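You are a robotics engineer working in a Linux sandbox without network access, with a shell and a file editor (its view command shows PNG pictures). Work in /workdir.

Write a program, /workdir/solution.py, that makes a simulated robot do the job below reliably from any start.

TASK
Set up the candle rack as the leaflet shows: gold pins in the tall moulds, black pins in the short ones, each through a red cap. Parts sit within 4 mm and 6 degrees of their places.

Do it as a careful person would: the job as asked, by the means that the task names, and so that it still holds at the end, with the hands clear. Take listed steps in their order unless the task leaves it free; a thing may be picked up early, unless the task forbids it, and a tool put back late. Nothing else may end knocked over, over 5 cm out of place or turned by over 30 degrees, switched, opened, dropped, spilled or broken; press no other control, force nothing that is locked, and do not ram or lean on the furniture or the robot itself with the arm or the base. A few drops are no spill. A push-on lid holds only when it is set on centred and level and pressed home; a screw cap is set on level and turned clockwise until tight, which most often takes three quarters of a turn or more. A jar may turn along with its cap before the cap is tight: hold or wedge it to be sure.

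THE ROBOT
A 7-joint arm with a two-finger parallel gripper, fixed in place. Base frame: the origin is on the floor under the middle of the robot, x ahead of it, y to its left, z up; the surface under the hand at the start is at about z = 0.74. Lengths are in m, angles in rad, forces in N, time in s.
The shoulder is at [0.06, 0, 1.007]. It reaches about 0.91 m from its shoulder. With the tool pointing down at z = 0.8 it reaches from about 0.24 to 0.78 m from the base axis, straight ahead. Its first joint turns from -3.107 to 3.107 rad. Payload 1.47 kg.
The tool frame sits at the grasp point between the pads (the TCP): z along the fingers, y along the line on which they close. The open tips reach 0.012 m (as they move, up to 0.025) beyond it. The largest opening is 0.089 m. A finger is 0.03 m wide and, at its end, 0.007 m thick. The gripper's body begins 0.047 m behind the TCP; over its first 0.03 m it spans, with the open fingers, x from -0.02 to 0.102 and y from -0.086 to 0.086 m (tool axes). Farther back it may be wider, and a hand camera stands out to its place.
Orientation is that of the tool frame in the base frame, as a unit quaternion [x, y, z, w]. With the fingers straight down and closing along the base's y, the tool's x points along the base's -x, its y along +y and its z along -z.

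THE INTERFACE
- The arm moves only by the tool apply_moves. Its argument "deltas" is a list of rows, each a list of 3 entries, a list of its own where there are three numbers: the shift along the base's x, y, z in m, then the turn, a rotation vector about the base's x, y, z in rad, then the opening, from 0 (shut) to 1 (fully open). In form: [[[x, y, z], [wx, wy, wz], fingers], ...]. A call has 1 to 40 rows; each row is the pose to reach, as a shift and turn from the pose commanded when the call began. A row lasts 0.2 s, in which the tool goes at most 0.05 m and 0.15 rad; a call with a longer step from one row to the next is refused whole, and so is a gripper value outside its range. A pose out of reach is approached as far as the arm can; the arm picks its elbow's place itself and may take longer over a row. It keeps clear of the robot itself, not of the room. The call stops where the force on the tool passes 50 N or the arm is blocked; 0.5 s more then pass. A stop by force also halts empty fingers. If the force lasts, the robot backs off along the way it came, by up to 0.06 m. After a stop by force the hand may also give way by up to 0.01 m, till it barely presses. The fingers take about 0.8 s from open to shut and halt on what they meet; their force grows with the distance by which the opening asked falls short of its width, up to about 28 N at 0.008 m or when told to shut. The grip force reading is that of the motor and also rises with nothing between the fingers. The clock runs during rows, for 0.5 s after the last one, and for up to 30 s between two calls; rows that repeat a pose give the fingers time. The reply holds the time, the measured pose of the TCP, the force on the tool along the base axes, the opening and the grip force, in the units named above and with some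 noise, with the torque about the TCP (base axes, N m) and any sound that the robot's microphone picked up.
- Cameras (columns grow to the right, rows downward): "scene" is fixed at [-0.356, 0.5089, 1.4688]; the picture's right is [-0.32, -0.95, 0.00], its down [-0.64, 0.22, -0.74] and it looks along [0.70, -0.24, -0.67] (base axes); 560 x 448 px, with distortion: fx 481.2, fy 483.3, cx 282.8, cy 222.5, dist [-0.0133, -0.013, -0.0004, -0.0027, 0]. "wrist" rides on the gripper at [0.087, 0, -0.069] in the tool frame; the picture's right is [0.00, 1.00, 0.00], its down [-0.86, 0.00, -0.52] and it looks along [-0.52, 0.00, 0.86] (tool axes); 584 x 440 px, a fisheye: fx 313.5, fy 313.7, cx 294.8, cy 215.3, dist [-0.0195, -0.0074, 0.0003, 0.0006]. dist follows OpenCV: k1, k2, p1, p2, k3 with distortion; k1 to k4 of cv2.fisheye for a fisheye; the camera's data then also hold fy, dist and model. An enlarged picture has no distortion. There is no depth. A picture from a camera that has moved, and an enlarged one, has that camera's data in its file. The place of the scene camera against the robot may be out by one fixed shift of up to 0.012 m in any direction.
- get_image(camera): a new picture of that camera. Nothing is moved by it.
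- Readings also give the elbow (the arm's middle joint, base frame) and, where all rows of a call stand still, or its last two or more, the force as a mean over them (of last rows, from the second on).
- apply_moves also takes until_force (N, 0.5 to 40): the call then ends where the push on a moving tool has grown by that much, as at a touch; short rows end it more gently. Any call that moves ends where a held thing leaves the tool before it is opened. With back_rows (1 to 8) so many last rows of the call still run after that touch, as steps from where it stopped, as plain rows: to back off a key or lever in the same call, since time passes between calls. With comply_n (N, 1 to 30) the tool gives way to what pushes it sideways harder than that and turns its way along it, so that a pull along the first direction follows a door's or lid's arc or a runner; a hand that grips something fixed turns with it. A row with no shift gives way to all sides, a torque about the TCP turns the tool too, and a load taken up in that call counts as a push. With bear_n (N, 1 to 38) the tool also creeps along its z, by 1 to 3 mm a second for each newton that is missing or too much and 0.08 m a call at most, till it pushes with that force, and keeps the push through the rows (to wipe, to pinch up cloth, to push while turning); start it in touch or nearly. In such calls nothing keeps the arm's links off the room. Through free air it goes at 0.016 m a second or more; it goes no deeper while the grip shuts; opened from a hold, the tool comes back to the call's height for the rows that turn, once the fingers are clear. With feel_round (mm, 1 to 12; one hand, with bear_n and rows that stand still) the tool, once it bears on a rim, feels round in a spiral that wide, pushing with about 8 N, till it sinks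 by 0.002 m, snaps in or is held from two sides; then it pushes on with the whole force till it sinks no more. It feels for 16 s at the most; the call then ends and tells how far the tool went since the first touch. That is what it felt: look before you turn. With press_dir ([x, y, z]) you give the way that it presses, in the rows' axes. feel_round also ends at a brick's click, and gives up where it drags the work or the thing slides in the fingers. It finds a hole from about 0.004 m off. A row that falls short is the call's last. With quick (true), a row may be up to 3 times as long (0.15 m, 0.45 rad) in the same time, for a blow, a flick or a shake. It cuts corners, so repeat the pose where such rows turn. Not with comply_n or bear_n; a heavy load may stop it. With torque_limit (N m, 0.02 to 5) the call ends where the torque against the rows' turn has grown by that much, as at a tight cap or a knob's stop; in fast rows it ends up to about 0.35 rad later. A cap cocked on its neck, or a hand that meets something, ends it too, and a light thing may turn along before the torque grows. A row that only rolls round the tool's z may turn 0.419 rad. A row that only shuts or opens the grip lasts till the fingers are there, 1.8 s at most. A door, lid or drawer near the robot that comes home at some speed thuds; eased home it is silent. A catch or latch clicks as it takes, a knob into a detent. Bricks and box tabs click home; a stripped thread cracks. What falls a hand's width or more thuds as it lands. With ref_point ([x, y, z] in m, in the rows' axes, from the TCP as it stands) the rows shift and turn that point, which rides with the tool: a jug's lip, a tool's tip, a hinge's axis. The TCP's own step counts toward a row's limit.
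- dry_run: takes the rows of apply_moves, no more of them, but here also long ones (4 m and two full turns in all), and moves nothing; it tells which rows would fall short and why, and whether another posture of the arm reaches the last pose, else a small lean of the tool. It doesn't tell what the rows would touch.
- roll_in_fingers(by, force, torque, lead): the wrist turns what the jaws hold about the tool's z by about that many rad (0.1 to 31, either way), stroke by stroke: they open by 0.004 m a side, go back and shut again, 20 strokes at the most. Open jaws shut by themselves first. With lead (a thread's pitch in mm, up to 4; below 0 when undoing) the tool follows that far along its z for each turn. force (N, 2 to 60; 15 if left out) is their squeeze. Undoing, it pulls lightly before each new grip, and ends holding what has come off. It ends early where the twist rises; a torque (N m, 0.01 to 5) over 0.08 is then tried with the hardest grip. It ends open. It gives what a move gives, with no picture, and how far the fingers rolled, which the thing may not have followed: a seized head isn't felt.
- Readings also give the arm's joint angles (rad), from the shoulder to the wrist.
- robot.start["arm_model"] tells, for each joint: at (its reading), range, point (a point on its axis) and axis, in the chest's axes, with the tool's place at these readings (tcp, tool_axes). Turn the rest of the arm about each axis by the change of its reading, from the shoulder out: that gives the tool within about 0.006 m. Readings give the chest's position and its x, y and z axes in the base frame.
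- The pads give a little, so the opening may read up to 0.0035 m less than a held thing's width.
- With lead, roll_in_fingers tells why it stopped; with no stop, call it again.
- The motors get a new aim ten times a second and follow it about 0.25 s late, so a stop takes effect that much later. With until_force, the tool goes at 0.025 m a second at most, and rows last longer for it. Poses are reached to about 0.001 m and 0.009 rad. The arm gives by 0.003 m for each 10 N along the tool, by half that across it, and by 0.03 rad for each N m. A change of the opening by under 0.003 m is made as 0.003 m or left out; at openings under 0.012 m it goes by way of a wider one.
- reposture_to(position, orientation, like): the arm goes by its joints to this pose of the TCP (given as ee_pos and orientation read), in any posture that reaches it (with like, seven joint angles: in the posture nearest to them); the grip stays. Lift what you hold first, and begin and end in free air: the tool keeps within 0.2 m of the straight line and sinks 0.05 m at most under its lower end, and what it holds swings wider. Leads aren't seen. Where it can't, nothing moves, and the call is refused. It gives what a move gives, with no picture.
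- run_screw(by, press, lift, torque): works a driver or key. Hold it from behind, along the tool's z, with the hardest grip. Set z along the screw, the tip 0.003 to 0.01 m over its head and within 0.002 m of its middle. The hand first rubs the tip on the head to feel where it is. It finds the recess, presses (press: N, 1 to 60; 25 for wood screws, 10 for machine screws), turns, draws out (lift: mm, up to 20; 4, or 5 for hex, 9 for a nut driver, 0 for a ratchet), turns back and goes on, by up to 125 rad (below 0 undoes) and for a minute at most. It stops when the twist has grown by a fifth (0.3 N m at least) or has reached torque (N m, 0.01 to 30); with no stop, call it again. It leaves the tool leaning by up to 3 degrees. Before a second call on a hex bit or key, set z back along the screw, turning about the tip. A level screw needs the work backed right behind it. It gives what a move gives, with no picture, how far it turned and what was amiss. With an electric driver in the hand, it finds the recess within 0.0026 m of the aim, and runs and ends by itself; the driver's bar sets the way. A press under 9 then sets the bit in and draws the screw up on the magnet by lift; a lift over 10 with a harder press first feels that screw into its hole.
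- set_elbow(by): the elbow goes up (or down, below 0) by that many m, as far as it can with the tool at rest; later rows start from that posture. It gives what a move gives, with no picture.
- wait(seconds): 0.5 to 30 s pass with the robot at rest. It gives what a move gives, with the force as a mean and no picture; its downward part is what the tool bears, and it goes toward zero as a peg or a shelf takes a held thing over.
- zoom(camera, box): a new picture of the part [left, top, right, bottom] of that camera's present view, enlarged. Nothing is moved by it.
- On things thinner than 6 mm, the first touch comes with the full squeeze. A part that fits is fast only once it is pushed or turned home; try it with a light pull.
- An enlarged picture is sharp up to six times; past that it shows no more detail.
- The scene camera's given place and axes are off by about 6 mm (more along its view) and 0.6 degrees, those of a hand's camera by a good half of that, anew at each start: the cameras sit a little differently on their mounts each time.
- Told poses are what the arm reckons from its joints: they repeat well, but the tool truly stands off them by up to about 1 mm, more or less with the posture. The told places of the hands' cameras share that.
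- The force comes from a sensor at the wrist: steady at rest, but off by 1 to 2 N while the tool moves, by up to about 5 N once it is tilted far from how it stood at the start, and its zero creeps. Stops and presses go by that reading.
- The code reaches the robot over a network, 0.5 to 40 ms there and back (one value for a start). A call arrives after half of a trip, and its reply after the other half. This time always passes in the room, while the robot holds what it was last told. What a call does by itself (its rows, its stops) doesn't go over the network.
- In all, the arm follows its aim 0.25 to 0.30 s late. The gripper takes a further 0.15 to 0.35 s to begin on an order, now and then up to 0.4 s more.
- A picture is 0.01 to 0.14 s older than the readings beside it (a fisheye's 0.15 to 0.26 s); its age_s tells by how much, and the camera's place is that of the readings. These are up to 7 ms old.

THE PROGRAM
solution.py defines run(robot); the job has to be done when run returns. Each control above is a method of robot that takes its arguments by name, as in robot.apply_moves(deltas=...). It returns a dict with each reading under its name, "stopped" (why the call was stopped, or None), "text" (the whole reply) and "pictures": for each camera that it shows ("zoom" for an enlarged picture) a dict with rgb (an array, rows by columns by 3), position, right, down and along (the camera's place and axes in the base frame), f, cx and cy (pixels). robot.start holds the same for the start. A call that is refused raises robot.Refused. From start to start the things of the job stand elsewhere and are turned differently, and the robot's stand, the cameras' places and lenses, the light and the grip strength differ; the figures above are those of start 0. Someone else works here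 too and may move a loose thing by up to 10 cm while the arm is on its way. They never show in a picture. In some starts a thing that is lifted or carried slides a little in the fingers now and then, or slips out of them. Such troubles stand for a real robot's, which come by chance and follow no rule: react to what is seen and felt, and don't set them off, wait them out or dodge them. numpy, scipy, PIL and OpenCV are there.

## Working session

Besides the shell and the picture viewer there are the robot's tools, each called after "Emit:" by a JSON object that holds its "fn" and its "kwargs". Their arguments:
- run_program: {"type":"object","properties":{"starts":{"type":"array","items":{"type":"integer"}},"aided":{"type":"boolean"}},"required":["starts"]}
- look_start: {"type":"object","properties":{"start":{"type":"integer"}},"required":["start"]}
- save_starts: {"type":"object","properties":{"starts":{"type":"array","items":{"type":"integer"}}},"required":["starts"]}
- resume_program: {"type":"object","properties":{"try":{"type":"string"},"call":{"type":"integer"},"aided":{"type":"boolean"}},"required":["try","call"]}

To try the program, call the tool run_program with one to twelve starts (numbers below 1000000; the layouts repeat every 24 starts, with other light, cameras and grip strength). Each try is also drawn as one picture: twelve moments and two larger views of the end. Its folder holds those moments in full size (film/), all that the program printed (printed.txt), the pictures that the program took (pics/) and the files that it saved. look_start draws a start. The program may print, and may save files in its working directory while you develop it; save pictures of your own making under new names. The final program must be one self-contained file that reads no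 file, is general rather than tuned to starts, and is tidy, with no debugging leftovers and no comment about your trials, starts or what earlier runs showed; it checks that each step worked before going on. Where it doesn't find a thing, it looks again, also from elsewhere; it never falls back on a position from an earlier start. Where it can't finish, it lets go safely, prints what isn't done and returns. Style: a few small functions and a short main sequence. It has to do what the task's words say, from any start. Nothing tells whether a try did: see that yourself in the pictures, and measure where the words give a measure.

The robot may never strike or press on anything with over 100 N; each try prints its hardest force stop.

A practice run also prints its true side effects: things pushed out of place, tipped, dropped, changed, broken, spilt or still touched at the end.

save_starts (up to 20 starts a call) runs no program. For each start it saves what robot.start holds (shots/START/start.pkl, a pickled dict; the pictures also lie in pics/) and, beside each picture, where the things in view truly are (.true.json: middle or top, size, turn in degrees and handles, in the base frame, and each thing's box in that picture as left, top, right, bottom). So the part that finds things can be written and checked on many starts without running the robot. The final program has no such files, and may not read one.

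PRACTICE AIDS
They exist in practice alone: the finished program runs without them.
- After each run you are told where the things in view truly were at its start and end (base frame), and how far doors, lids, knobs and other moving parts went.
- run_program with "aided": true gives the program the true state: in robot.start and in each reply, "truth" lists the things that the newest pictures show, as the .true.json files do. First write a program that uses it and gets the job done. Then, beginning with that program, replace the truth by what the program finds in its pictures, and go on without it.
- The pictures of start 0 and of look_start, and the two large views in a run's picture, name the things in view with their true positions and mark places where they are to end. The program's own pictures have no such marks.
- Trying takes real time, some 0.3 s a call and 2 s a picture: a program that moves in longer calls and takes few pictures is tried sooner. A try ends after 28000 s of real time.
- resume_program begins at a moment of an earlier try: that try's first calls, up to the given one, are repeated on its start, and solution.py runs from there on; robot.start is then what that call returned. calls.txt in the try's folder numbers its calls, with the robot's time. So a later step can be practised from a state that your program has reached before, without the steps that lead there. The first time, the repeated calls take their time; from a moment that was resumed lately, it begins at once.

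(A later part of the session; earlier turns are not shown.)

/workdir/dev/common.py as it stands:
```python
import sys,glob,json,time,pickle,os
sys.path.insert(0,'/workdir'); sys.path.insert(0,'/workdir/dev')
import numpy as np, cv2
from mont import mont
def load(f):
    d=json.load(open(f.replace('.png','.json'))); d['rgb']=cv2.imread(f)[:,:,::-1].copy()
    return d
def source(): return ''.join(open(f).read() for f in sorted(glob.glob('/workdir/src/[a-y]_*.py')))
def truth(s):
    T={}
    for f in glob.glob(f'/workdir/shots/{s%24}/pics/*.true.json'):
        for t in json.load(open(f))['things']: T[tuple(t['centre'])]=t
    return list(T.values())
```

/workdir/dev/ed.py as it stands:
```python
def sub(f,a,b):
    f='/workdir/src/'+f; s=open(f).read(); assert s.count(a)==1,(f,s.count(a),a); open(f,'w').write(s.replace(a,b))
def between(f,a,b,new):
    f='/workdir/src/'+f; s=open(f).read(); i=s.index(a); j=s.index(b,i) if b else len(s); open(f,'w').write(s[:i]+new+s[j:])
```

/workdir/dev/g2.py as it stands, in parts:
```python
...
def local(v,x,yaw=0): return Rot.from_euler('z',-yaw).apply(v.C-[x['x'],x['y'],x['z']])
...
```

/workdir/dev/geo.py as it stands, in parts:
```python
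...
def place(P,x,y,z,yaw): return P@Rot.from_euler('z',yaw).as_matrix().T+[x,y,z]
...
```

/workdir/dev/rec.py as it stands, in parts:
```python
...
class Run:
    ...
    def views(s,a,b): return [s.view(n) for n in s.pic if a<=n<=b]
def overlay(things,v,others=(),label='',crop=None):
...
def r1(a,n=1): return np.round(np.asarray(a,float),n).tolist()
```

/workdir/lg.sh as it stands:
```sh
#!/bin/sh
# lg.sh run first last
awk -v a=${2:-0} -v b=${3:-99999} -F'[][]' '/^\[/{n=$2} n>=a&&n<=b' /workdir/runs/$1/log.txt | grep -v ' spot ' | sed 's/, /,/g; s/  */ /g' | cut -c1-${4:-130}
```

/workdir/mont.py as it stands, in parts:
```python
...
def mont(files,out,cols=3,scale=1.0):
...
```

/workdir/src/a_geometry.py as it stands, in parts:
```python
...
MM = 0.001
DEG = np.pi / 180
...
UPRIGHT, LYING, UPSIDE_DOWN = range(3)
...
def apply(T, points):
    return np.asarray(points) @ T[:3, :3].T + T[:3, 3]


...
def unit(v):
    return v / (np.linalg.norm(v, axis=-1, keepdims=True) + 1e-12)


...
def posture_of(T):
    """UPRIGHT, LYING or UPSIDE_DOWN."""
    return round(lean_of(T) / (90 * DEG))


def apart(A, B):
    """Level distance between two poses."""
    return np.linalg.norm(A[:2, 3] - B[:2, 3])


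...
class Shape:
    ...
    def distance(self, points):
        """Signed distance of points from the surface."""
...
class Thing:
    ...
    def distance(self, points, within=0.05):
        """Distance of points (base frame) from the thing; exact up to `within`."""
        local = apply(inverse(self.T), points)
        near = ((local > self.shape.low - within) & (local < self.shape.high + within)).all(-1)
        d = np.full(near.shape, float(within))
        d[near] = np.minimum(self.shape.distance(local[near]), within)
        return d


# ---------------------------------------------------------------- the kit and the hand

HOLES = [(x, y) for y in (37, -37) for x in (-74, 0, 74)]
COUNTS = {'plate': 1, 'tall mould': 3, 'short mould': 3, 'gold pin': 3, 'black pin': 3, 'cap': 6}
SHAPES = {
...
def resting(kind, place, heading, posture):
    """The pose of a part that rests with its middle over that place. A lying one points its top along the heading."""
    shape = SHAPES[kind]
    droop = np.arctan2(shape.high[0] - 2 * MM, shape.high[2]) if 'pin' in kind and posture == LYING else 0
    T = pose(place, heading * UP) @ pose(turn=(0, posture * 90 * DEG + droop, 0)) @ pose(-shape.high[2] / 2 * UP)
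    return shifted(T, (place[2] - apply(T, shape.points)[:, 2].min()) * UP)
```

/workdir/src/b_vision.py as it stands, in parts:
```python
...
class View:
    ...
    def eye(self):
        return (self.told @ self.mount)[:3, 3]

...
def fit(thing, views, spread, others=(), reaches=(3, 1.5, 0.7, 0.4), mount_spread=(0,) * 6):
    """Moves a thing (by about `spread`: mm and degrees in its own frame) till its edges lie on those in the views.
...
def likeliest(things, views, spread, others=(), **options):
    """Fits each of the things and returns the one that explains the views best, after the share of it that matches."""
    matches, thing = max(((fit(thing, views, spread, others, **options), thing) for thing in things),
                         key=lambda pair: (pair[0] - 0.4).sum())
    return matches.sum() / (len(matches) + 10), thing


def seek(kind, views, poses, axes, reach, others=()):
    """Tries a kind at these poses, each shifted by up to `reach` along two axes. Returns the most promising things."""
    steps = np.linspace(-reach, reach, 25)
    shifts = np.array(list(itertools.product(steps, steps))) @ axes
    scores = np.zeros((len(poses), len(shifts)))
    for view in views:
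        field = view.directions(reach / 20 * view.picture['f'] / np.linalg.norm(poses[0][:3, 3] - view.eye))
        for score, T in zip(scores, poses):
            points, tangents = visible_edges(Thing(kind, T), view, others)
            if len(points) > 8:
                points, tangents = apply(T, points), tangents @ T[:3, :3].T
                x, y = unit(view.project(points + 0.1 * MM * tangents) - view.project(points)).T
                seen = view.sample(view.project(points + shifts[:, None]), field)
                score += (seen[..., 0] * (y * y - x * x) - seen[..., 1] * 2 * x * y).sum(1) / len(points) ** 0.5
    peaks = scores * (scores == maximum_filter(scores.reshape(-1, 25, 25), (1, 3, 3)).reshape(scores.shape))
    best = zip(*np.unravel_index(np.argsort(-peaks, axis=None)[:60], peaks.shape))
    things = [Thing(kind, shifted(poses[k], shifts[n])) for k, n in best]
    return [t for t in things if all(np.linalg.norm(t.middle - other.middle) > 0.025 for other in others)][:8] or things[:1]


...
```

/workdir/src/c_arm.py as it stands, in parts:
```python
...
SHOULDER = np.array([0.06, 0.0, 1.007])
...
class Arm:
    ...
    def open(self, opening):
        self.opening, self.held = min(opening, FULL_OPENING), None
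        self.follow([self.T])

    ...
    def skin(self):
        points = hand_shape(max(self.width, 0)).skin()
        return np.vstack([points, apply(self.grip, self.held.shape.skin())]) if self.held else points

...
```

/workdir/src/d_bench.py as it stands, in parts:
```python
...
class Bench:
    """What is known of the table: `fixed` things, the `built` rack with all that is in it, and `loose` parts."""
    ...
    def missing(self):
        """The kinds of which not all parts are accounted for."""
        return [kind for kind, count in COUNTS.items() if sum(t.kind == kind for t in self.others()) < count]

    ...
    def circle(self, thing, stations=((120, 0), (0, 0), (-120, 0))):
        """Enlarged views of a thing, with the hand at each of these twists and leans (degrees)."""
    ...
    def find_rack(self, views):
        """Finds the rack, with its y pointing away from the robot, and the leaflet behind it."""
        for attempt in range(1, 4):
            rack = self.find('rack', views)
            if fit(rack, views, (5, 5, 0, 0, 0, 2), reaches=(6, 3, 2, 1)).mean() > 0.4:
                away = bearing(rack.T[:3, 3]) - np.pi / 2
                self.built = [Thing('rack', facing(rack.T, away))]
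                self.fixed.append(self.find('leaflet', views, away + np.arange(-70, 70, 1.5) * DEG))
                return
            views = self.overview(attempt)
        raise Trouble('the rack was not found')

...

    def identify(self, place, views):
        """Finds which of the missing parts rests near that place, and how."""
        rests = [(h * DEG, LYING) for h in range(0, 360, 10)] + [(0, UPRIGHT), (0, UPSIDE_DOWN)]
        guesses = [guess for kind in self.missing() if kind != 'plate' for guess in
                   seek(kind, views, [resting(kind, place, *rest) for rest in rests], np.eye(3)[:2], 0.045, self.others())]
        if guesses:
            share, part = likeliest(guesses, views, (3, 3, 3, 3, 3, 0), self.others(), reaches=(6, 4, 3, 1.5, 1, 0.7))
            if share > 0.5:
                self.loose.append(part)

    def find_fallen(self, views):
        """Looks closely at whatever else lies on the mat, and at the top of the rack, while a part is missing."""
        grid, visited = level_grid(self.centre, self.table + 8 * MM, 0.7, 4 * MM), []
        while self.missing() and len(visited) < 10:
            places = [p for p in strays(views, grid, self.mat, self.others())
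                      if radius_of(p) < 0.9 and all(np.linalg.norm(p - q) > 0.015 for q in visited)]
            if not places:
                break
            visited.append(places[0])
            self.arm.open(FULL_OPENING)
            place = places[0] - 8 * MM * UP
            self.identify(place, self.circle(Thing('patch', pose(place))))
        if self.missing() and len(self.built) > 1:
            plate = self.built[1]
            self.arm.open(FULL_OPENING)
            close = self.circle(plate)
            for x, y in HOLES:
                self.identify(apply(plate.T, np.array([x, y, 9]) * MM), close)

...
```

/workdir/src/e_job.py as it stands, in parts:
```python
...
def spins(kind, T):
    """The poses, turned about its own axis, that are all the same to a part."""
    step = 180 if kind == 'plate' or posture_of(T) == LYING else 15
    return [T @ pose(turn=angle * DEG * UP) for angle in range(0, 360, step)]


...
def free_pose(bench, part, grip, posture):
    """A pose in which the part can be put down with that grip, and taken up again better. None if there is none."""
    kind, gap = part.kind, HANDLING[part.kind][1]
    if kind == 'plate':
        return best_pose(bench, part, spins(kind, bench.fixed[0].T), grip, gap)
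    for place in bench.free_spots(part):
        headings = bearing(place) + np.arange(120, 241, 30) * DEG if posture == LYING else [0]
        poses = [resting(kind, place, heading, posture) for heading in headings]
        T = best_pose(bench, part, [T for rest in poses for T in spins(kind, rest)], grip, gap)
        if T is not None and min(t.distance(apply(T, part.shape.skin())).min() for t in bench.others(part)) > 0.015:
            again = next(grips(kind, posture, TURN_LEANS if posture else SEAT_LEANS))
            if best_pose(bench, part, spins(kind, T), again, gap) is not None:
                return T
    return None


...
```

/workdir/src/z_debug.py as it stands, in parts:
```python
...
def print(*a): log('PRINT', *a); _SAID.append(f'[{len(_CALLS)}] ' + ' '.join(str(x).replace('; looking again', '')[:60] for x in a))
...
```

```bash
cd /workdir; for s in 1 4 7 0 2 6; do echo "== $s"; grep -E "PRINT|held.* to |surveyed; missing \['" runs/016_start$s/log.txt | sed 's/; looking again//; s/PRINT //; s/, /,/g' | cut -c1-110 | awk '{k=$0; sub(/^\[[0-9]+\] */,"",k); if(k!=p) print; p=k}' | head -24; done; grep -h -E "set_elbow|reposture" runs/016_start6/log.txt | head -12;  grep -c set_elbow runs/016_*/log.txt; grep -c reposture runs/016_*/log.txt
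```

```text
== 1
[66] dropped tall mould
[294]  surveyed; missing ['tall mould'] []
[328] dropped tall mould
[554]  surveyed; missing ['tall mould'] [('tall mould',1)]
[563]  held twist -10 lean 48 w 0.044 to [314.0,521.0] posture 0 twist -78 lean -41
[583]  held twist -4 lean 55 w 0.0433 to [115.0,587.0] posture 1 twist 55 lean -34
[597]  held twist 61 lean 46 w 0.0433 to [123.0,597.0] posture 0 twist 64 lean -42
[647] Not done: a tall mould could not be put in
== 4
[45] dropped plate
[115] dropped tall mould
[177]  held twist 40 lean 1 w 0.0432 to [541.0,-436.0] posture 1 twist 120 lean 0
[192]  held twist -61 lean 47 w 0.0436 to [549.0,-382.0] posture 0 twist 67 lean -41
[208] dropped tall mould
[249]  held twist -11 lean 39 w 0.044 to [549.0,-382.0] posture 0 twist -80 lean -49
[298] dropped short mould
[386] dropped gold pin
[437] the hand has no room at the gold pin
[890] Not done: a gold pin could not be put in
== 7
[64] dropped tall mould
[146]  held twist 25 lean -29 w 0.0431 to [413.0,485.0] posture 0 twist 6 lean 60
[310] dropped black pin
[426] dropped cap
[460]  held twist -52 lean 54 w 0.0517 to [402.0,178.0] posture 1 twist -28 lean -35
[519] dropped cap
[624]  held twist -86 lean 55 w 0.0511 to [430.0,250.0] posture 1 twist 0 lean -34
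[638]  held twist -4 lean 0 w 0.0507 to [578.0,275.0] posture 1 twist 0 lean 0
[651]  held twist 0 lean 59 w 0.0521 to [425.0,246.0] posture 0 twist -4 lean -30
[683]  held twist 0 lean 59 w 0.0507 to [572.0,272.0] posture 0 twist 31 lean -30
[701] dropped cap
== 0
[63] dropped tall mould
[171]  held twist 10 lean 0 w 0.0436 to [347.0,583.0] posture 1 twist 120 lean 0
[188]  held twist -61 lean 47 w 0.0436 to [292.0,575.0] posture 0 twist 80 lean -42
[232]  held twist 134 lean -29 w 0.0432 to [297.0,485.0] posture 0 twist -4 lean 60
[251] dropped tall mould
[291]  held twist 3 lean 0 w 0.0436 to [362.0,620.0] posture 1 twist 119 lean 0
[306]  held twist -60 lean 47 w 0.0432 to [307.0,612.0] posture 0 twist 81 lean -42
[407] dropped gold pin
[529]  held twist -11 lean -14 w 0.004 to [334.0,516.0] posture 1 twist 0 lean -15
[543]  held twist 0 lean 48 w 0.004 to [304.0,459.0] posture 0 twist 41 lean -48
[562] dropped gold pin
[632] the black pin slipped out of the fingers
[663] dropped black pin
[753] the cap slipped out of the fingers
== 2
[46] dropped plate
[195] dropped short mould
[266] dropped gold pin
[320]  held twist -2 lean 32 w 0.004 to [360.0,565.0] posture 0 twist -1 lean 32
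[352]  held twist 0 lean -1 w 0.0035 to [631.0,64.0] posture 1 twist 121 lean 0
[366]  held twist -59 lean 48 w 0.004 to [588.0,112.0] posture 0 twist -99 lean -48
[423] dropped black pin
[483] the hand has no room at the black pin
[1089] Not done: a black pin could not be put in
== 6
[48] dropped plate
[173] the short mould is not where it was
[204] dropped short mould
[264]  held twist -28 lean 1 w 0.0437 to [674.0,239.0] posture 1 twist 119 lean 0
[280]  held twist -61 lean 47 w 0.0437 to [645.0,260.0] posture 0 twist 79 lean -42
[296] dropped short mould
[352] dropped gold pin
[428] the hand has no room at the gold pin
[961] Not done: a gold pin could not be put in
[2]  reposture_to [-0.77, -0.25, 0.26, 2.05, 0.06, 1.33, 2.61] -> [-0.38, -0.26, -0.08, 1.93, -0.02, 1.47, 0.02]
[11]  set_elbow [0.36, -0.14, 0.55, 2.0, 0.1, 0.83, -0.08] -> [0.36, -0.14, 0.55, 2.0, 0.1, 0.83, -0.08]
[20]  set_elbow [-0.4, -0.86, -0.42, 2.45, -0.44, 1.19, 0.39] -> [-0.4, -0.86, -0.42, 2.45, -0.44, 1.19, 0.39]
[27]  set_elbow [0.82, -1.02, -0.41, 2.77, -0.36, 1.36, -1.43] -> [0.61, -0.96, -0.25, 2.78, -0.22, 1.31, -1.59]
[38]  set_elbow [0.74, -0.95, -0.63, 2.77, -0.53, 1.26, -1.06] -> [0.35, -0.8, -0.3, 2.8, -0.24, 1.14, -1.34]
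[41]  set_elbow [0.34, -0.48, -0.4, 2.99, -0.32, 0.62, -1.34] -> [0.34, -0.48, -0.4, 2.99, -0.32, 0.62, -1.34]
[60]  set_elbow [-0.42, -0.14, -0.57, 2.01, -0.12, 0.82, 0.09] -> [-0.42, -0.14, -0.57, 2.01, -0.12, 0.82, 0.09]
[63]  set_elbow [-0.42, -0.86, -0.41, 2.45, -0.43, 1.18, 0.38] -> [-0.42, -0.85, -0.41, 2.45, -0.43, 1.18, 0.38]
[184]  set_elbow [-0.38, -0.15, -0.61, 2.0, -0.12, 0.82, 0.08] -> [-0.38, -0.15, -0.61, 2.0, -0.12, 0.82, 0.08]
[215]  set_elbow [-0.26, -0.16, -0.71, 2.0, -0.15, 0.82, 0.1] -> [-0.26, -0.16, -0.71, 2.0, -0.15, 0.82, 0.1]
[218]  set_elbow [-0.42, -0.85, -0.4, 2.45, -0.43, 1.18, 0.38] -> [-0.42, -0.85, -0.4, 2.45, -0.43, 1.18, 0.38]
[230]  set_elbow [0.54, 0.92, -0.49, 0.76, 0.38, 1.53, -0.13] -> [0.45, 0.89, -0.26, 0.78, 0.2, 1.5, -0.07]
runs/016_start0/log.txt:49
runs/016_start1/log.txt:44
runs/016_start2/log.txt:87
runs/016_start4/log.txt:70
runs/016_start6/log.txt:110
runs/016_start7/log.txt:46
runs/016_start0/log.txt:1
runs/016_start1/log.txt:2
runs/016_start2/log.txt:1
runs/016_start4/log.txt:1
runs/016_start6/log.txt:1
runs/016_start7/log.txt:1
```

```bash
cd /workdir; ./lg.sh 016_start4 386 440 150 | grep -v -E "set_elbow"; ./lg.sh 016_start2 423 485 150| grep -v set_elbow;  ./lg.sh 016_start6 352 430 150| grep -v set_elbow; cat > dev/top.py <<'E'
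from rec import *
def topview(s,size=500,span=0.25,centre=None,extra=[]):
    things=[Thing(k,T) for g in ('fixed','built','loose') for k,T in s[g]]
    part=Thing(*s['loose'][s['part']]); c=part.middle if centre is None else centre
    im=np.full((size,size,3),255,np.uint8)
    f=lambda P:((P[:,:2]-c[:2])[:,::-1]*-1/span*size/2+size/2).astype(int)
    col={'gold pin':(0,170,220),'black pin':(0,0,0),'cap':(0,0,255),'leaflet':(200,200,200),'rack':(0,100,160),'plate':(50,140,200),'trestle':(0,120,0)}
    for t in things+extra:
        for p in f(apply(t.T,t.shape.skin(4*MM))): cv2.circle(im,tuple(map(int,p)),1,col.get(t.kind,(130,130,130)),-1)
    cv2.circle(im,(size//2,size//2),4,(255,0,255),-1)
    d=unit((SHOULDER-c)[:2])[::-1]*-1; cv2.arrowedLine(im,(30,30),tuple((30+25*d).astype(int).tolist()),(255,0,0),2)
    return im
def bench_of(s):
    b=Bench.__new__(Bench); b.table,b.sector,b.mat=s['table'],s['sector'],s['mat']
    for g in ('fixed','built','loose'): setattr(b,g,[Thing(k,T) for k,T in s[g]])
    return b,b.loose[s['part']]
def state(run,n): 
    S=pickle.load(open(f'/workdir/runs/{run}/states.pkl','rb')); return S[max(k for k in S if k<=n)]
if __name__=='__main__':
    a=sys.argv[1:]; mont([topview(state(a[i],int(a[i+1]))) for i in range(0,len(a),2)],'/workdir/m.png',3,1)
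E
cd dev; python3 top.py 016_start4 437 016_start2 483 016_start6 428
```

```text
[386] PRINT dropped gold pin; looking again
[388] SURVEY
[407] fit L_follow_rack plate q0.49 m509 d [1.5,-1.3,0.0] [0.0,0.0,-0.4] at [561.3,47.4,797.4] 
[407] strays [[430.0,-156.0]]
[417] fit L_identify gold pin q0.63 m105 d [-0.5,0.0,0.5] [-0.6,0.5,-0.0] at [421.4,-148.7,749.0] axis [-0.77,0.63,-0.13] rival gold pin m-106
[417] surveyed; missing [] [('gold pin',1)]
[417] PICK gold pin at [688.4,-347.5,803.9] r 0.718
[422] fit L_eye_part gold pin q0.73 m56 d [-1.5,-0.7,0.1] [0.0,0.0,0.0] at [686.8,-347.3,804.0] 
[423] bring 1 calls err [-0.07,0.42,-0.24] [-0.1,-0.0,0.3]
[424] lower 23.2 free moved [0.0,-0.2,-23.3] F [-0.2,0.1,-0.2] w 0.0304
[425] held twist -1 lean 7 w 0.004 
[428] fit L_measure_grip gold pin q0.77 m51 d [-0.0,1.0,0.1] [0.0,0.1,0.0] at [599.4,47.3,950.3] 
[428] fit measure_grip gold pin q0.85 d [1.1,1.0,0.0] [0.0,-0.4,-0.0] at [598.8,47.2,950.1]
[428] fit eye_seat tall mould q0.73 d [-0.4,-0.1,0.1] [0.0,0.0,0.0] at [598.1,44.9,817.9]
[433] bring 5 calls err [0.06,0.12,0.06] [0.1,-0.4,-0.3]
[434] lower 112.4 hit moved [0.1,0.1,-107.4] F [-0.2,-0.2,0.2] w 0.004
[437] fit is_seated gold pin q0.56 d [-0.7,0.2,0.5] [0.0,0.0,0.0] at [597.3,44.9,832.4]
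[437] PICK gold pin at [421.4,-148.7,749.0] axis [-0.77,0.63,-0.13] r 0.391
[437] PRINT the hand has no room at the gold pin; looking again
[439] SURVEY
[423] PRINT dropped black pin; looking again
[425] SURVEY
[444] fit L_follow_rack plate q0.47 m420 d [0.6,1.4,0.0] [0.0,0.0,-0.9] at [501.6,352.7,798.4] 
[444] strays [[629.0,463.0],[614.0,522.0]]
[453] fit L_identify black pin q0.48 m31 d [0.1,-3.2,2.4] [-4.1,-0.0,-0.0] at [620.7,495.6,749.8] axis [-0.24,0.96,-0.17] rival black pin m-20
[453] strays [[629.0,463.0],[614.0,522.0]]
[462] fit L_identify black pin q0.56 m64 d [-0.8,2.0,-0.0] [6.1,1.2,0.1] at [620.3,496.4,750.2] axis [-0.23,0.95,-0.19] rival black pin m-6
[462] surveyed; missing [] [('black pin',1)]
[462] PICK black pin at [726.2,252.4,785.9] r 0.712
[467] fit L_eye_part black pin q0.82 m61 d [-0.3,-0.4,-0.0] [0.0,0.0,0.0] at [726.0,251.9,785.9] 
[468] bring 1 calls err [-0.41,0.08,0.02] [0.0,0.4,0.4]
[469] lower 23.0 free moved [-0.4,0.0,-22.8] F [-0.1,0.0,0.7] w 0.0296
[470] held twist -6 lean 8 w 0.004 
[473] fit L_measure_grip black pin q0.81 m47 d [0.0,-0.1,1.2] [-0.1,1.0,-0.0] at [475.1,327.1,892.6] 
[473] fit measure_grip black pin q0.86 d [-0.2,-0.2,0.0] [-0.1,-0.2,0.0] at [474.9,326.9,894.1]
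[473] fit eye_seat short mould q0.70 d [0.8,0.2,0.1] [0.0,0.0,0.0] at [475.5,327.7,800.0]
[479] bring 6 calls err [0.52,-0.17,-0.2] [-0.1,0.0,0.1]
[480] lower 74.7 hit moved [0.4,-0.1,-69.7] F [0.2,-0.2,0.7] w 0.004
[483] fit is_seated black pin q0.79 d [0.9,0.0,-0.5] [0.0,0.0,0.0] at [476.1,328.3,813.5]
[483] PICK black pin at [620.3,496.4,750.2] axis [-0.23,0.95,-0.19] r 0.749
[483] PRINT the hand has no room at the black pin; looking again
[485] SURVEY
[352] PRINT dropped gold pin; looking again
[354] SURVEY
[373] fit L_follow_rack plate q0.49 m472 d [0.6,1.0,0.0] [0.0,0.0,-0.1] at [510.5,19.0,797.7] 
[373] strays [[460.0,-136.0],[677.0,-249.0],[702.0,-202.0]]
[384] fit L_identify gold pin q0.58 m79 d [0.3,-4.4,-0.2] [-5.5,0.4,-0.0] at [444.6,-134.6,748.8] axis [-0.96,0.25,-0.13] rival gold pin m-1
[384] surveyed; missing [] [('gold pin',1)]
[384] PICK gold pin at [401.5,-405.7,804.2] r 0.53
[391] fit L_eye_part gold pin q0.80 m67 d [-1.3,-0.7,0.1] [0.0,0.0,0.0] at [400.1,-405.3,804.3] 
[392] bring 1 calls err [0.31,0.41,-0.48] [-0.0,-0.1,0.1]
[393] lower 23.5 free moved [-0.1,0.0,-24.1] F [0.4,-0.8,0.0] w 0.0299
[394] held twist 4 lean 0 w 0.0039 
[398] fit L_measure_grip gold pin q0.75 m48 d [-0.5,0.1,-0.8] [0.0,-0.2,-0.0] at [548.2,93.2,951.5] 
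[398] fit measure_grip gold pin q0.79 d [-0.0,0.1,0.0] [0.0,0.2,0.0] at [547.8,93.1,949.9]
[398] fit eye_seat tall mould q0.78 d [-0.9,-1.0,0.1] [0.0,0.0,0.0] at [546.9,91.8,818.3]
[403] bring 5 calls err [-0.15,0.03,-0.48] [-0.2,0.1,-0.0]
[404] lower 113.0 hit moved [0.6,-0.1,-108.1] F [0.9,-0.7,0.5] w 0.0039
[407] fit is_seated gold pin q0.80 d [-0.1,-0.3,-0.1] [0.0,0.0,0.0] at [546.9,91.5,832.2]
[407] PICK gold pin at [632.1,-64.0,804.2] r 0.576
[412] fit L_eye_part gold pin q0.76 m61 d [-1.1,0.2,0.1] [0.0,0.0,0.0] at [631.0,-63.8,804.3] 
[413] bring 1 calls err [0.03,0.36,-0.19] [-0.3,-0.3,-0.1]
[414] lower 23.2 free moved [0.1,-0.3,-23.1] F [0.5,-1.0,0.2] w 0.0299
[415] held twist 6 lean 0 w 0.0039 
[418] fit L_measure_grip gold pin q0.73 m47 d [0.4,0.1,0.4] [0.2,0.1,0.0] at [548.0,18.9,950.5] 
[418] fit measure_grip gold pin q0.80 d [0.2,0.1,0.0] [0.3,-0.0,-0.0] at [547.7,18.9,950.1]
[418] fit eye_seat tall mould q0.78 d [0.4,0.4,0.0] [0.0,0.0,0.0] at [547.5,19.5,818.2]
[424] bring 6 calls err [0.38,0.88,-0.33] [0.3,0.1,0.4]
[425] lower 112.8 hit moved [1.4,0.5,-107.8] F [0.7,-1.1,0.2] w 0.0039
[428] fit is_seated gold pin q0.72 d [0.1,-0.3,-0.0] [0.0,0.0,0.0] at [547.6,19.2,832.2]
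[428] PICK gold pin at [444.6,-134.6,748.8] axis [-0.96,0.25,-0.13] r 0.407
[428] PRINT the hand has no room at the gold pin; looking again
[430] SURVEY
```

View /workdir/m.png

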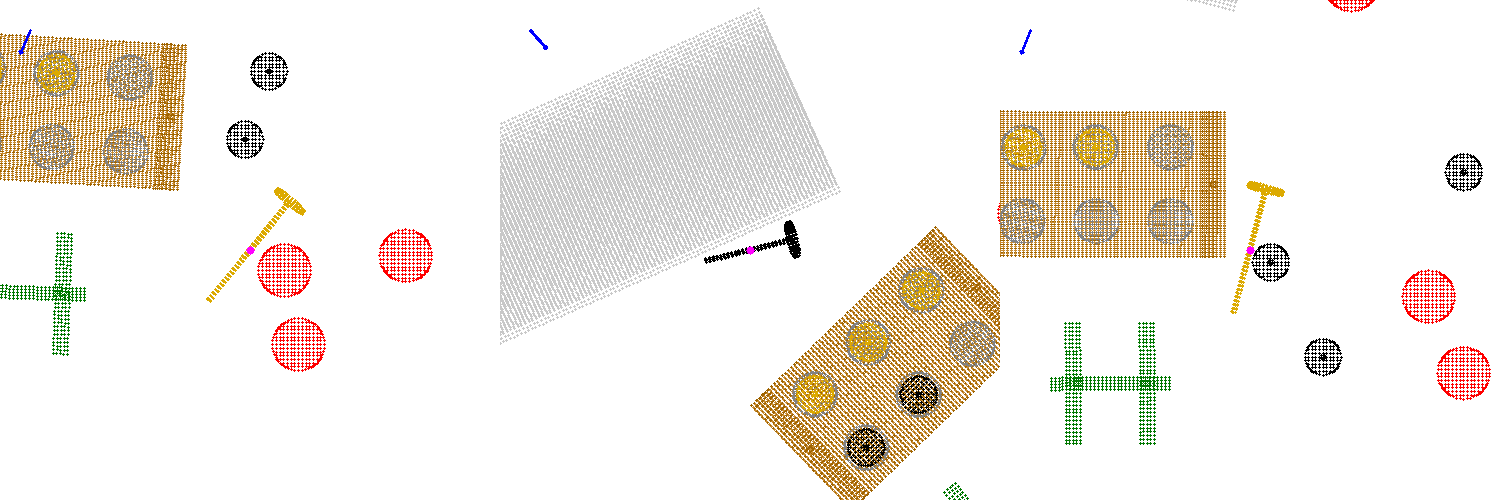

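```bash
cd /workdir; ./lg.sh 016_start1 60 330 150 | grep -E "stray|identify|SURV|surv|DROP" | head -24; python3 dev/replay.py 016_start1 66 135 -f identify -c 3 -s 1 -q -own
```

```text
[65] DROP tall mould at [410.8,464.3,917.4] axis [-0.09,-0.17,0.98] tilt 11
[68] SURVEY
[86] strays [[445.0,508.0],[532.0,574.0],[687.0,-144.0]]
[94] fit L_identify short mould q0.61 m110 d [-1.7,1.3,-0.2] [-0.2,-0.0,0.0] at [458.0,539.8,775.0] rival short mould m76
[94] strays [[433.0,487.0],[531.0,579.0],[687.0,-144.0]]
[102] fit L_identify tall mould q0.20 m-66 d [1.0,-0.9,3.1] [-0.2,-0.6,0.0] at [447.4,512.6,791.1] axis [0.01,0.0,-1.0] rival tall mould m-74
[102] strays [[433.0,487.0],[531.0,579.0],[687.0,-144.0]]
[110] fit L_identify tall mould q0.44 m13 d [3.2,-1.4,2.4] [-1.7,-1.4,-0.0] at [577.6,543.6,759.3] axis [0.67,-0.75,0.02] rival tall mould m7
[110] strays [[433.0,487.0],[531.0,579.0],[687.0,-144.0]]
[119] fit L_identify tall mould q0.12 m-97 d [0.2,2.0,0.1] [1.7,0.6,-0.0] at [732.3,-148.1,760.4] axis [-0.78,-0.62,-0.01] rival tall mould m-102
[119] strays [[433.0,487.0],[531.0,579.0],[687.0,-144.0]]
[128] fit L_identify tall mould q0.23 m-70 d [-3.7,0.1,0.4] [0.5,0.1,0.0] at [534.4,387.7,827.8] axis [-0.76,0.65,-0.0] rival tall mould m-91
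[128] fit L_identify tall mould q0.27 m-49 d [-3.0,1.9,1.2] [0.4,0.4,-0.0] at [592.8,338.9,826.9] axis [-0.76,0.65,-0.01] rival tall mould m-50
[128] fit L_identify tall mould q0.29 m-37 d [-3.7,-0.5,-0.0] [-1.5,1.4,0.0] at [704.3,344.5,826.4] axis [0.66,-0.75,-0.02] rival tall mould m-53
[128] fit L_identify tall mould q0.23 m-66 d [-0.6,-1.9,0.1] [-0.8,1.2,0.0] at [530.7,323.7,823.6] axis [-0.49,-0.87,-0.02] rival tall mould m-71
[128] fit L_identify tall mould q0.23 m-60 d [1.1,-0.3,0.9] [-1.2,0.2,-0.0] at [553.8,244.3,822.9] axis [-0.93,-0.36,-0.0] rival tall mould m-71
[128] fit L_identify tall mould q0.19 m-64 d [2.9,-0.2,-0.1] [0.1,-0.4,0.0] at [591.7,197.3,821.6] axis [0.77,-0.64,0.01] rival tall mould m-72
[149] strays [[458.0,522.0],[721.0,25.0],[736.0,84.0]]
[159] fit L_identify short mould q0.67 m140 d [-0.4,-1.1,-0.0] [-0.2,0.2,-0.0] at [457.8,539.7,775.1] rival short mould m93
[159] strays [[426.0,485.0],[721.0,25.0],[529.0,580.0],[736.0,84.0]]
[168] fit L_identify tall mould q0.16 m-63 d [-1.7,1.4,0.8] [0.6,-0.1,-0.0] at [433.1,501.4,762.9] axis [0.51,0.86,0.0] rival tall mould m-67
[168] strays [[426.0,485.0],[721.0,25.0],[529.0,580.0],[736.0,84.0]]
[177] fit L_identify tall mould q0.14 m-78 d [-4.6,-5.2,0.9] [-0.9,1.7,-0.0] at [749.9,57.8,793.3] axis [-0.03,0.02,-1.0] rival tall mould m-91
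[177] strays [[426.0,485.0],[721.0,25.0],[529.0,580.0],[736.0,84.0]]
```

View /workdir/m.png

```text
read_image /workdir/m.png failed: ret.returncode=1, ret.stderr=b'convert: the picture is 1752x5840 pixels; each side may be at most 4096\n'
```

```bash
cd /workdir; python3 dev/replay.py 016_start1 94 111 -f identify -c 3 -s 0.8 -q -own
```

```text
(no output)
```

View /workdir/m.png

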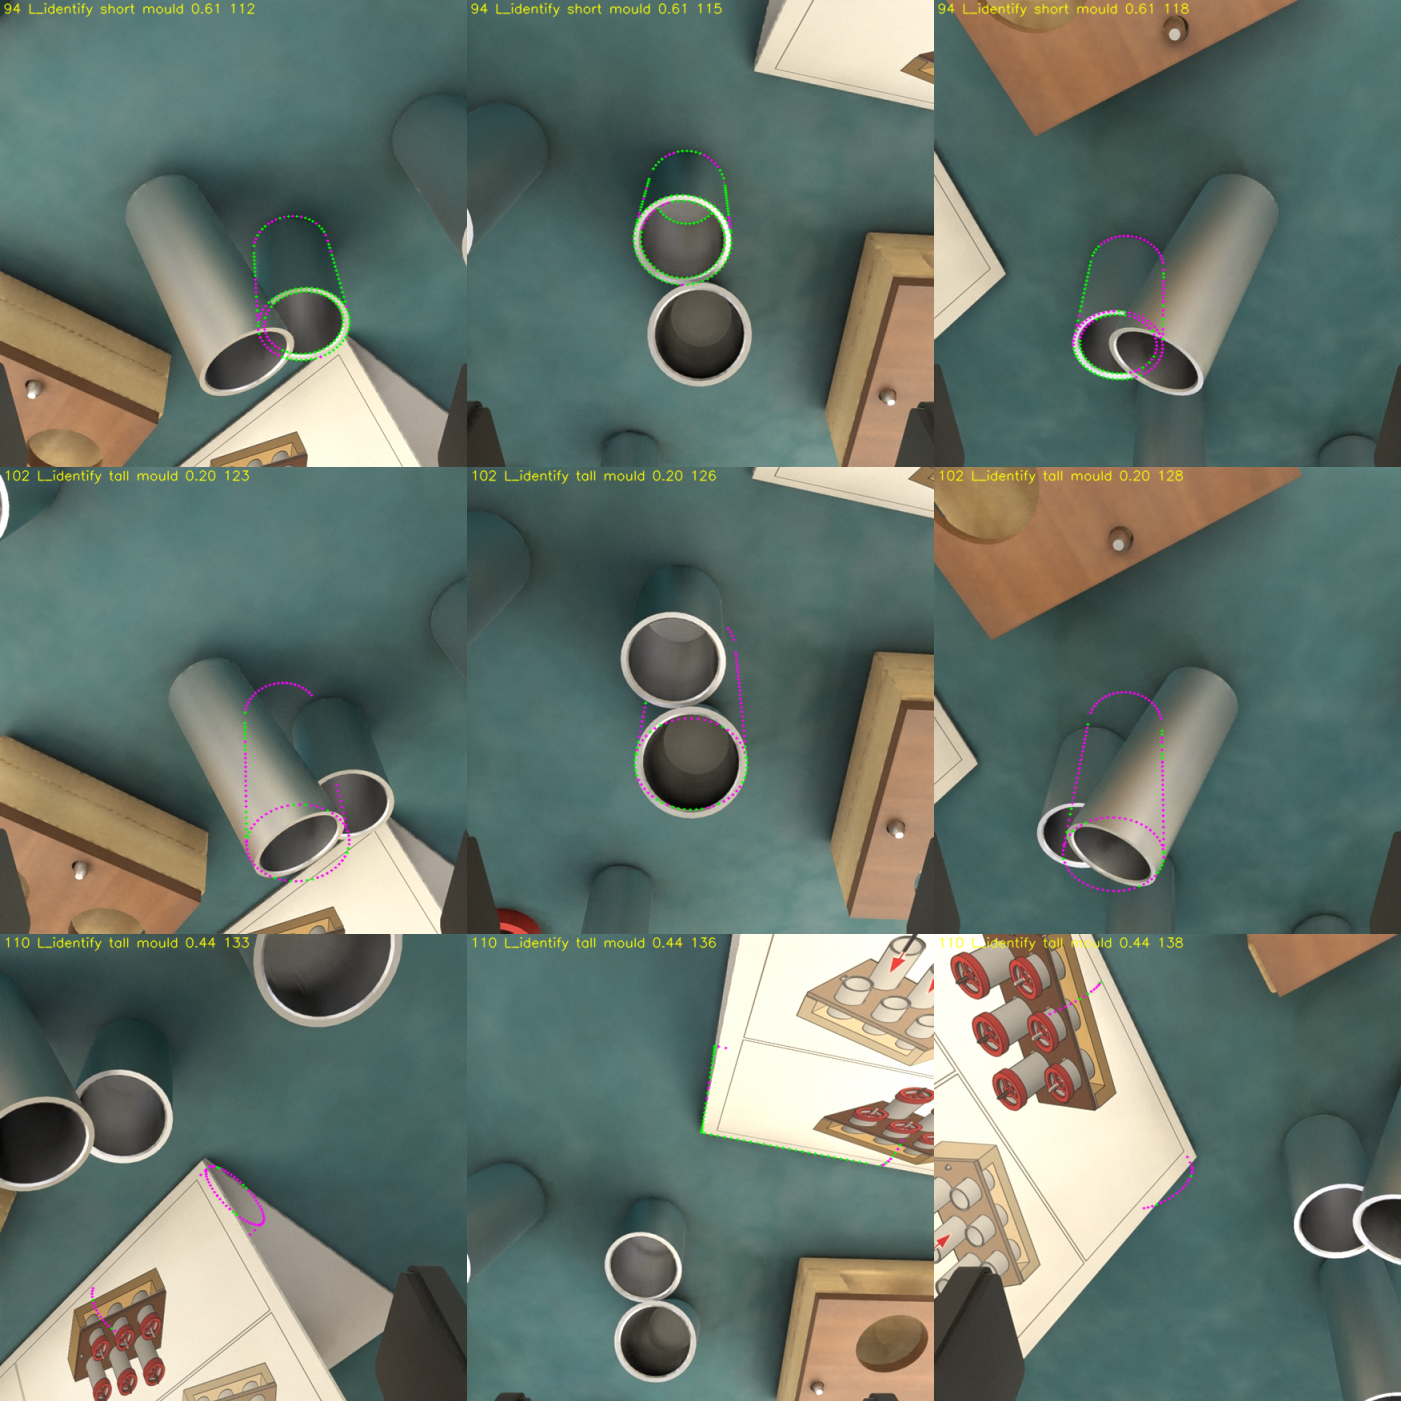

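```bash
cd /workdir/dev; python3 - <<'E'
from ed import *
sub('a_geometry.py','''def apart(A, B):''','''def is_aslant(T):
    return abs(T[2, 2]) < np.cos(8 * DEG)


def apart(A, B):''')
sub('a_geometry.py','''        d[near] = np.minimum(self.shape.distance(local[near]), within)
        return d
''','''        d[near] = np.minimum(self.shape.distance(local[near]), within)
        return d

    def room(self, others):
        """Distance from the nearest of the others, up to 0.05 m; below 0 where they overlap."""
        skin = apply(self.T, self.shape.skin())
        return min((other.distance(skin).min() for other in others), default=0.05)
''')
sub('a_geometry.py','''    """The pose of a part that rests with its middle over that place. A lying one points its top along the heading."""''',
'''    """The pose of a part with its middle over that place, tipped toward the heading; between two postures it leans."""''')
sub('b_vision.py',"if all(np.linalg.norm(t.middle - other.middle) > 0.025 for other in others)][:8] or things[:1]",
 "if t.room(others) > -5 * MM and all(np.linalg.norm(t.middle - other.middle) > 0.02 for other in others)][:8]")
sub('b_vision.py',"    return [t for t in things if t.room","    return [t for t in things\n            if t.room")
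between('d_bench.py',"    def identify(self, place, views):","    def find_fallen(",'''    def identify(self, place, views):
        """Finds which of the missing parts rests near that place, and how: flat on the table, or else leaning."""
        headings, others = np.arange(0, 360, 10) * DEG, self.others()
        flat = [(0, UPRIGHT), (0, UPSIDE_DOWN), *itertools.product(headings, [LYING])]
        leaning = list(itertools.product(headings, np.arange(10, 130, 10) / 90))
        guesses = []
        for rests, least in (flat, 0.55), (leaning, 0.42):
            for kind in set(self.missing()) - {'plate'}:
                guesses += seek(kind, views, [resting(kind, place, *rest) for rest in rests], np.eye(3)[:2], 0.045, others)
            if guesses:
                share, part = likeliest(guesses, views, (3, 3, 3, 3, 3, 0), others, reaches=(6, 4, 3, 1.5, 1, 0.7))
                if share > least:
                    self.loose.append(part)
                    return
                guesses = [part]

''')
sub('d_bench.py',"(5, 5, 0, 0, 0, 2), reaches=(6, 3, 2, 1))\n        if share > 0.35","(5, 5, 0, 0, 0, 2), self.built[2:], reaches=(6, 3, 2, 1))\n        if share > 0.35")
sub('e_job.py',"step = 180 if kind == 'plate' or posture_of(T) == LYING else 15","step = 180 if kind == 'plate' or is_aslant(T) else 15")
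sub('e_job.py',"if T is not None and min(t.distance(apply(T, part.shape.skin())).min() for t in bench.others(part)) > 0.015:","if T is not None and Thing(kind, T).room(bench.others(part)) > 0.015:")
E
cat > t14.py <<'E'
from rec import *
from top import state, bench_of
exec(source())
R=Run('016_start1'); s=state('016_start1',60)
b=Bench.__new__(Bench); b.table,b.sector,b.mat=s['table'],s['sector'],s['mat']
for g in ('fixed','built','loose'): setattr(b,g,[Thing(k,T) for k,T in s[g]])
b.loose.pop(s['part']); ims=[]
for n,p in [(102,(433,487)),(110,(531,579)),(119,(687,-144))]:
    vs=R.views(n-7,n); t=time.time(); k=len(b.loose)
    b.identify(np.array([p[0]*MM,p[1]*MM,b.table]),vs); print(n,len(vs),time.time()-t)
    if len(b.loose)>k:
        f=b.loose.pop(); print(f.kind,r1(f.middle/MM),r1(f.T[:3,2],2),fit(f,vs,(1,1,1,1,1,0),b.others(),reaches=(.7,)).mean(), f.room(b.others())); ims+=[overlay([f],v,b.others()) for v in vs]
mont(ims,'/workdir/m.png',3,.8)
E
python3 t14.py
```

```text
102 3 41.89903378486633
tall mould [432.3, 492.6, 797.3] [0.28, 0.38, 0.88] 0.7801556420233463 -1.1771896494983114e-05
110 3 43.04955196380615
119 3 40.701635122299194
```

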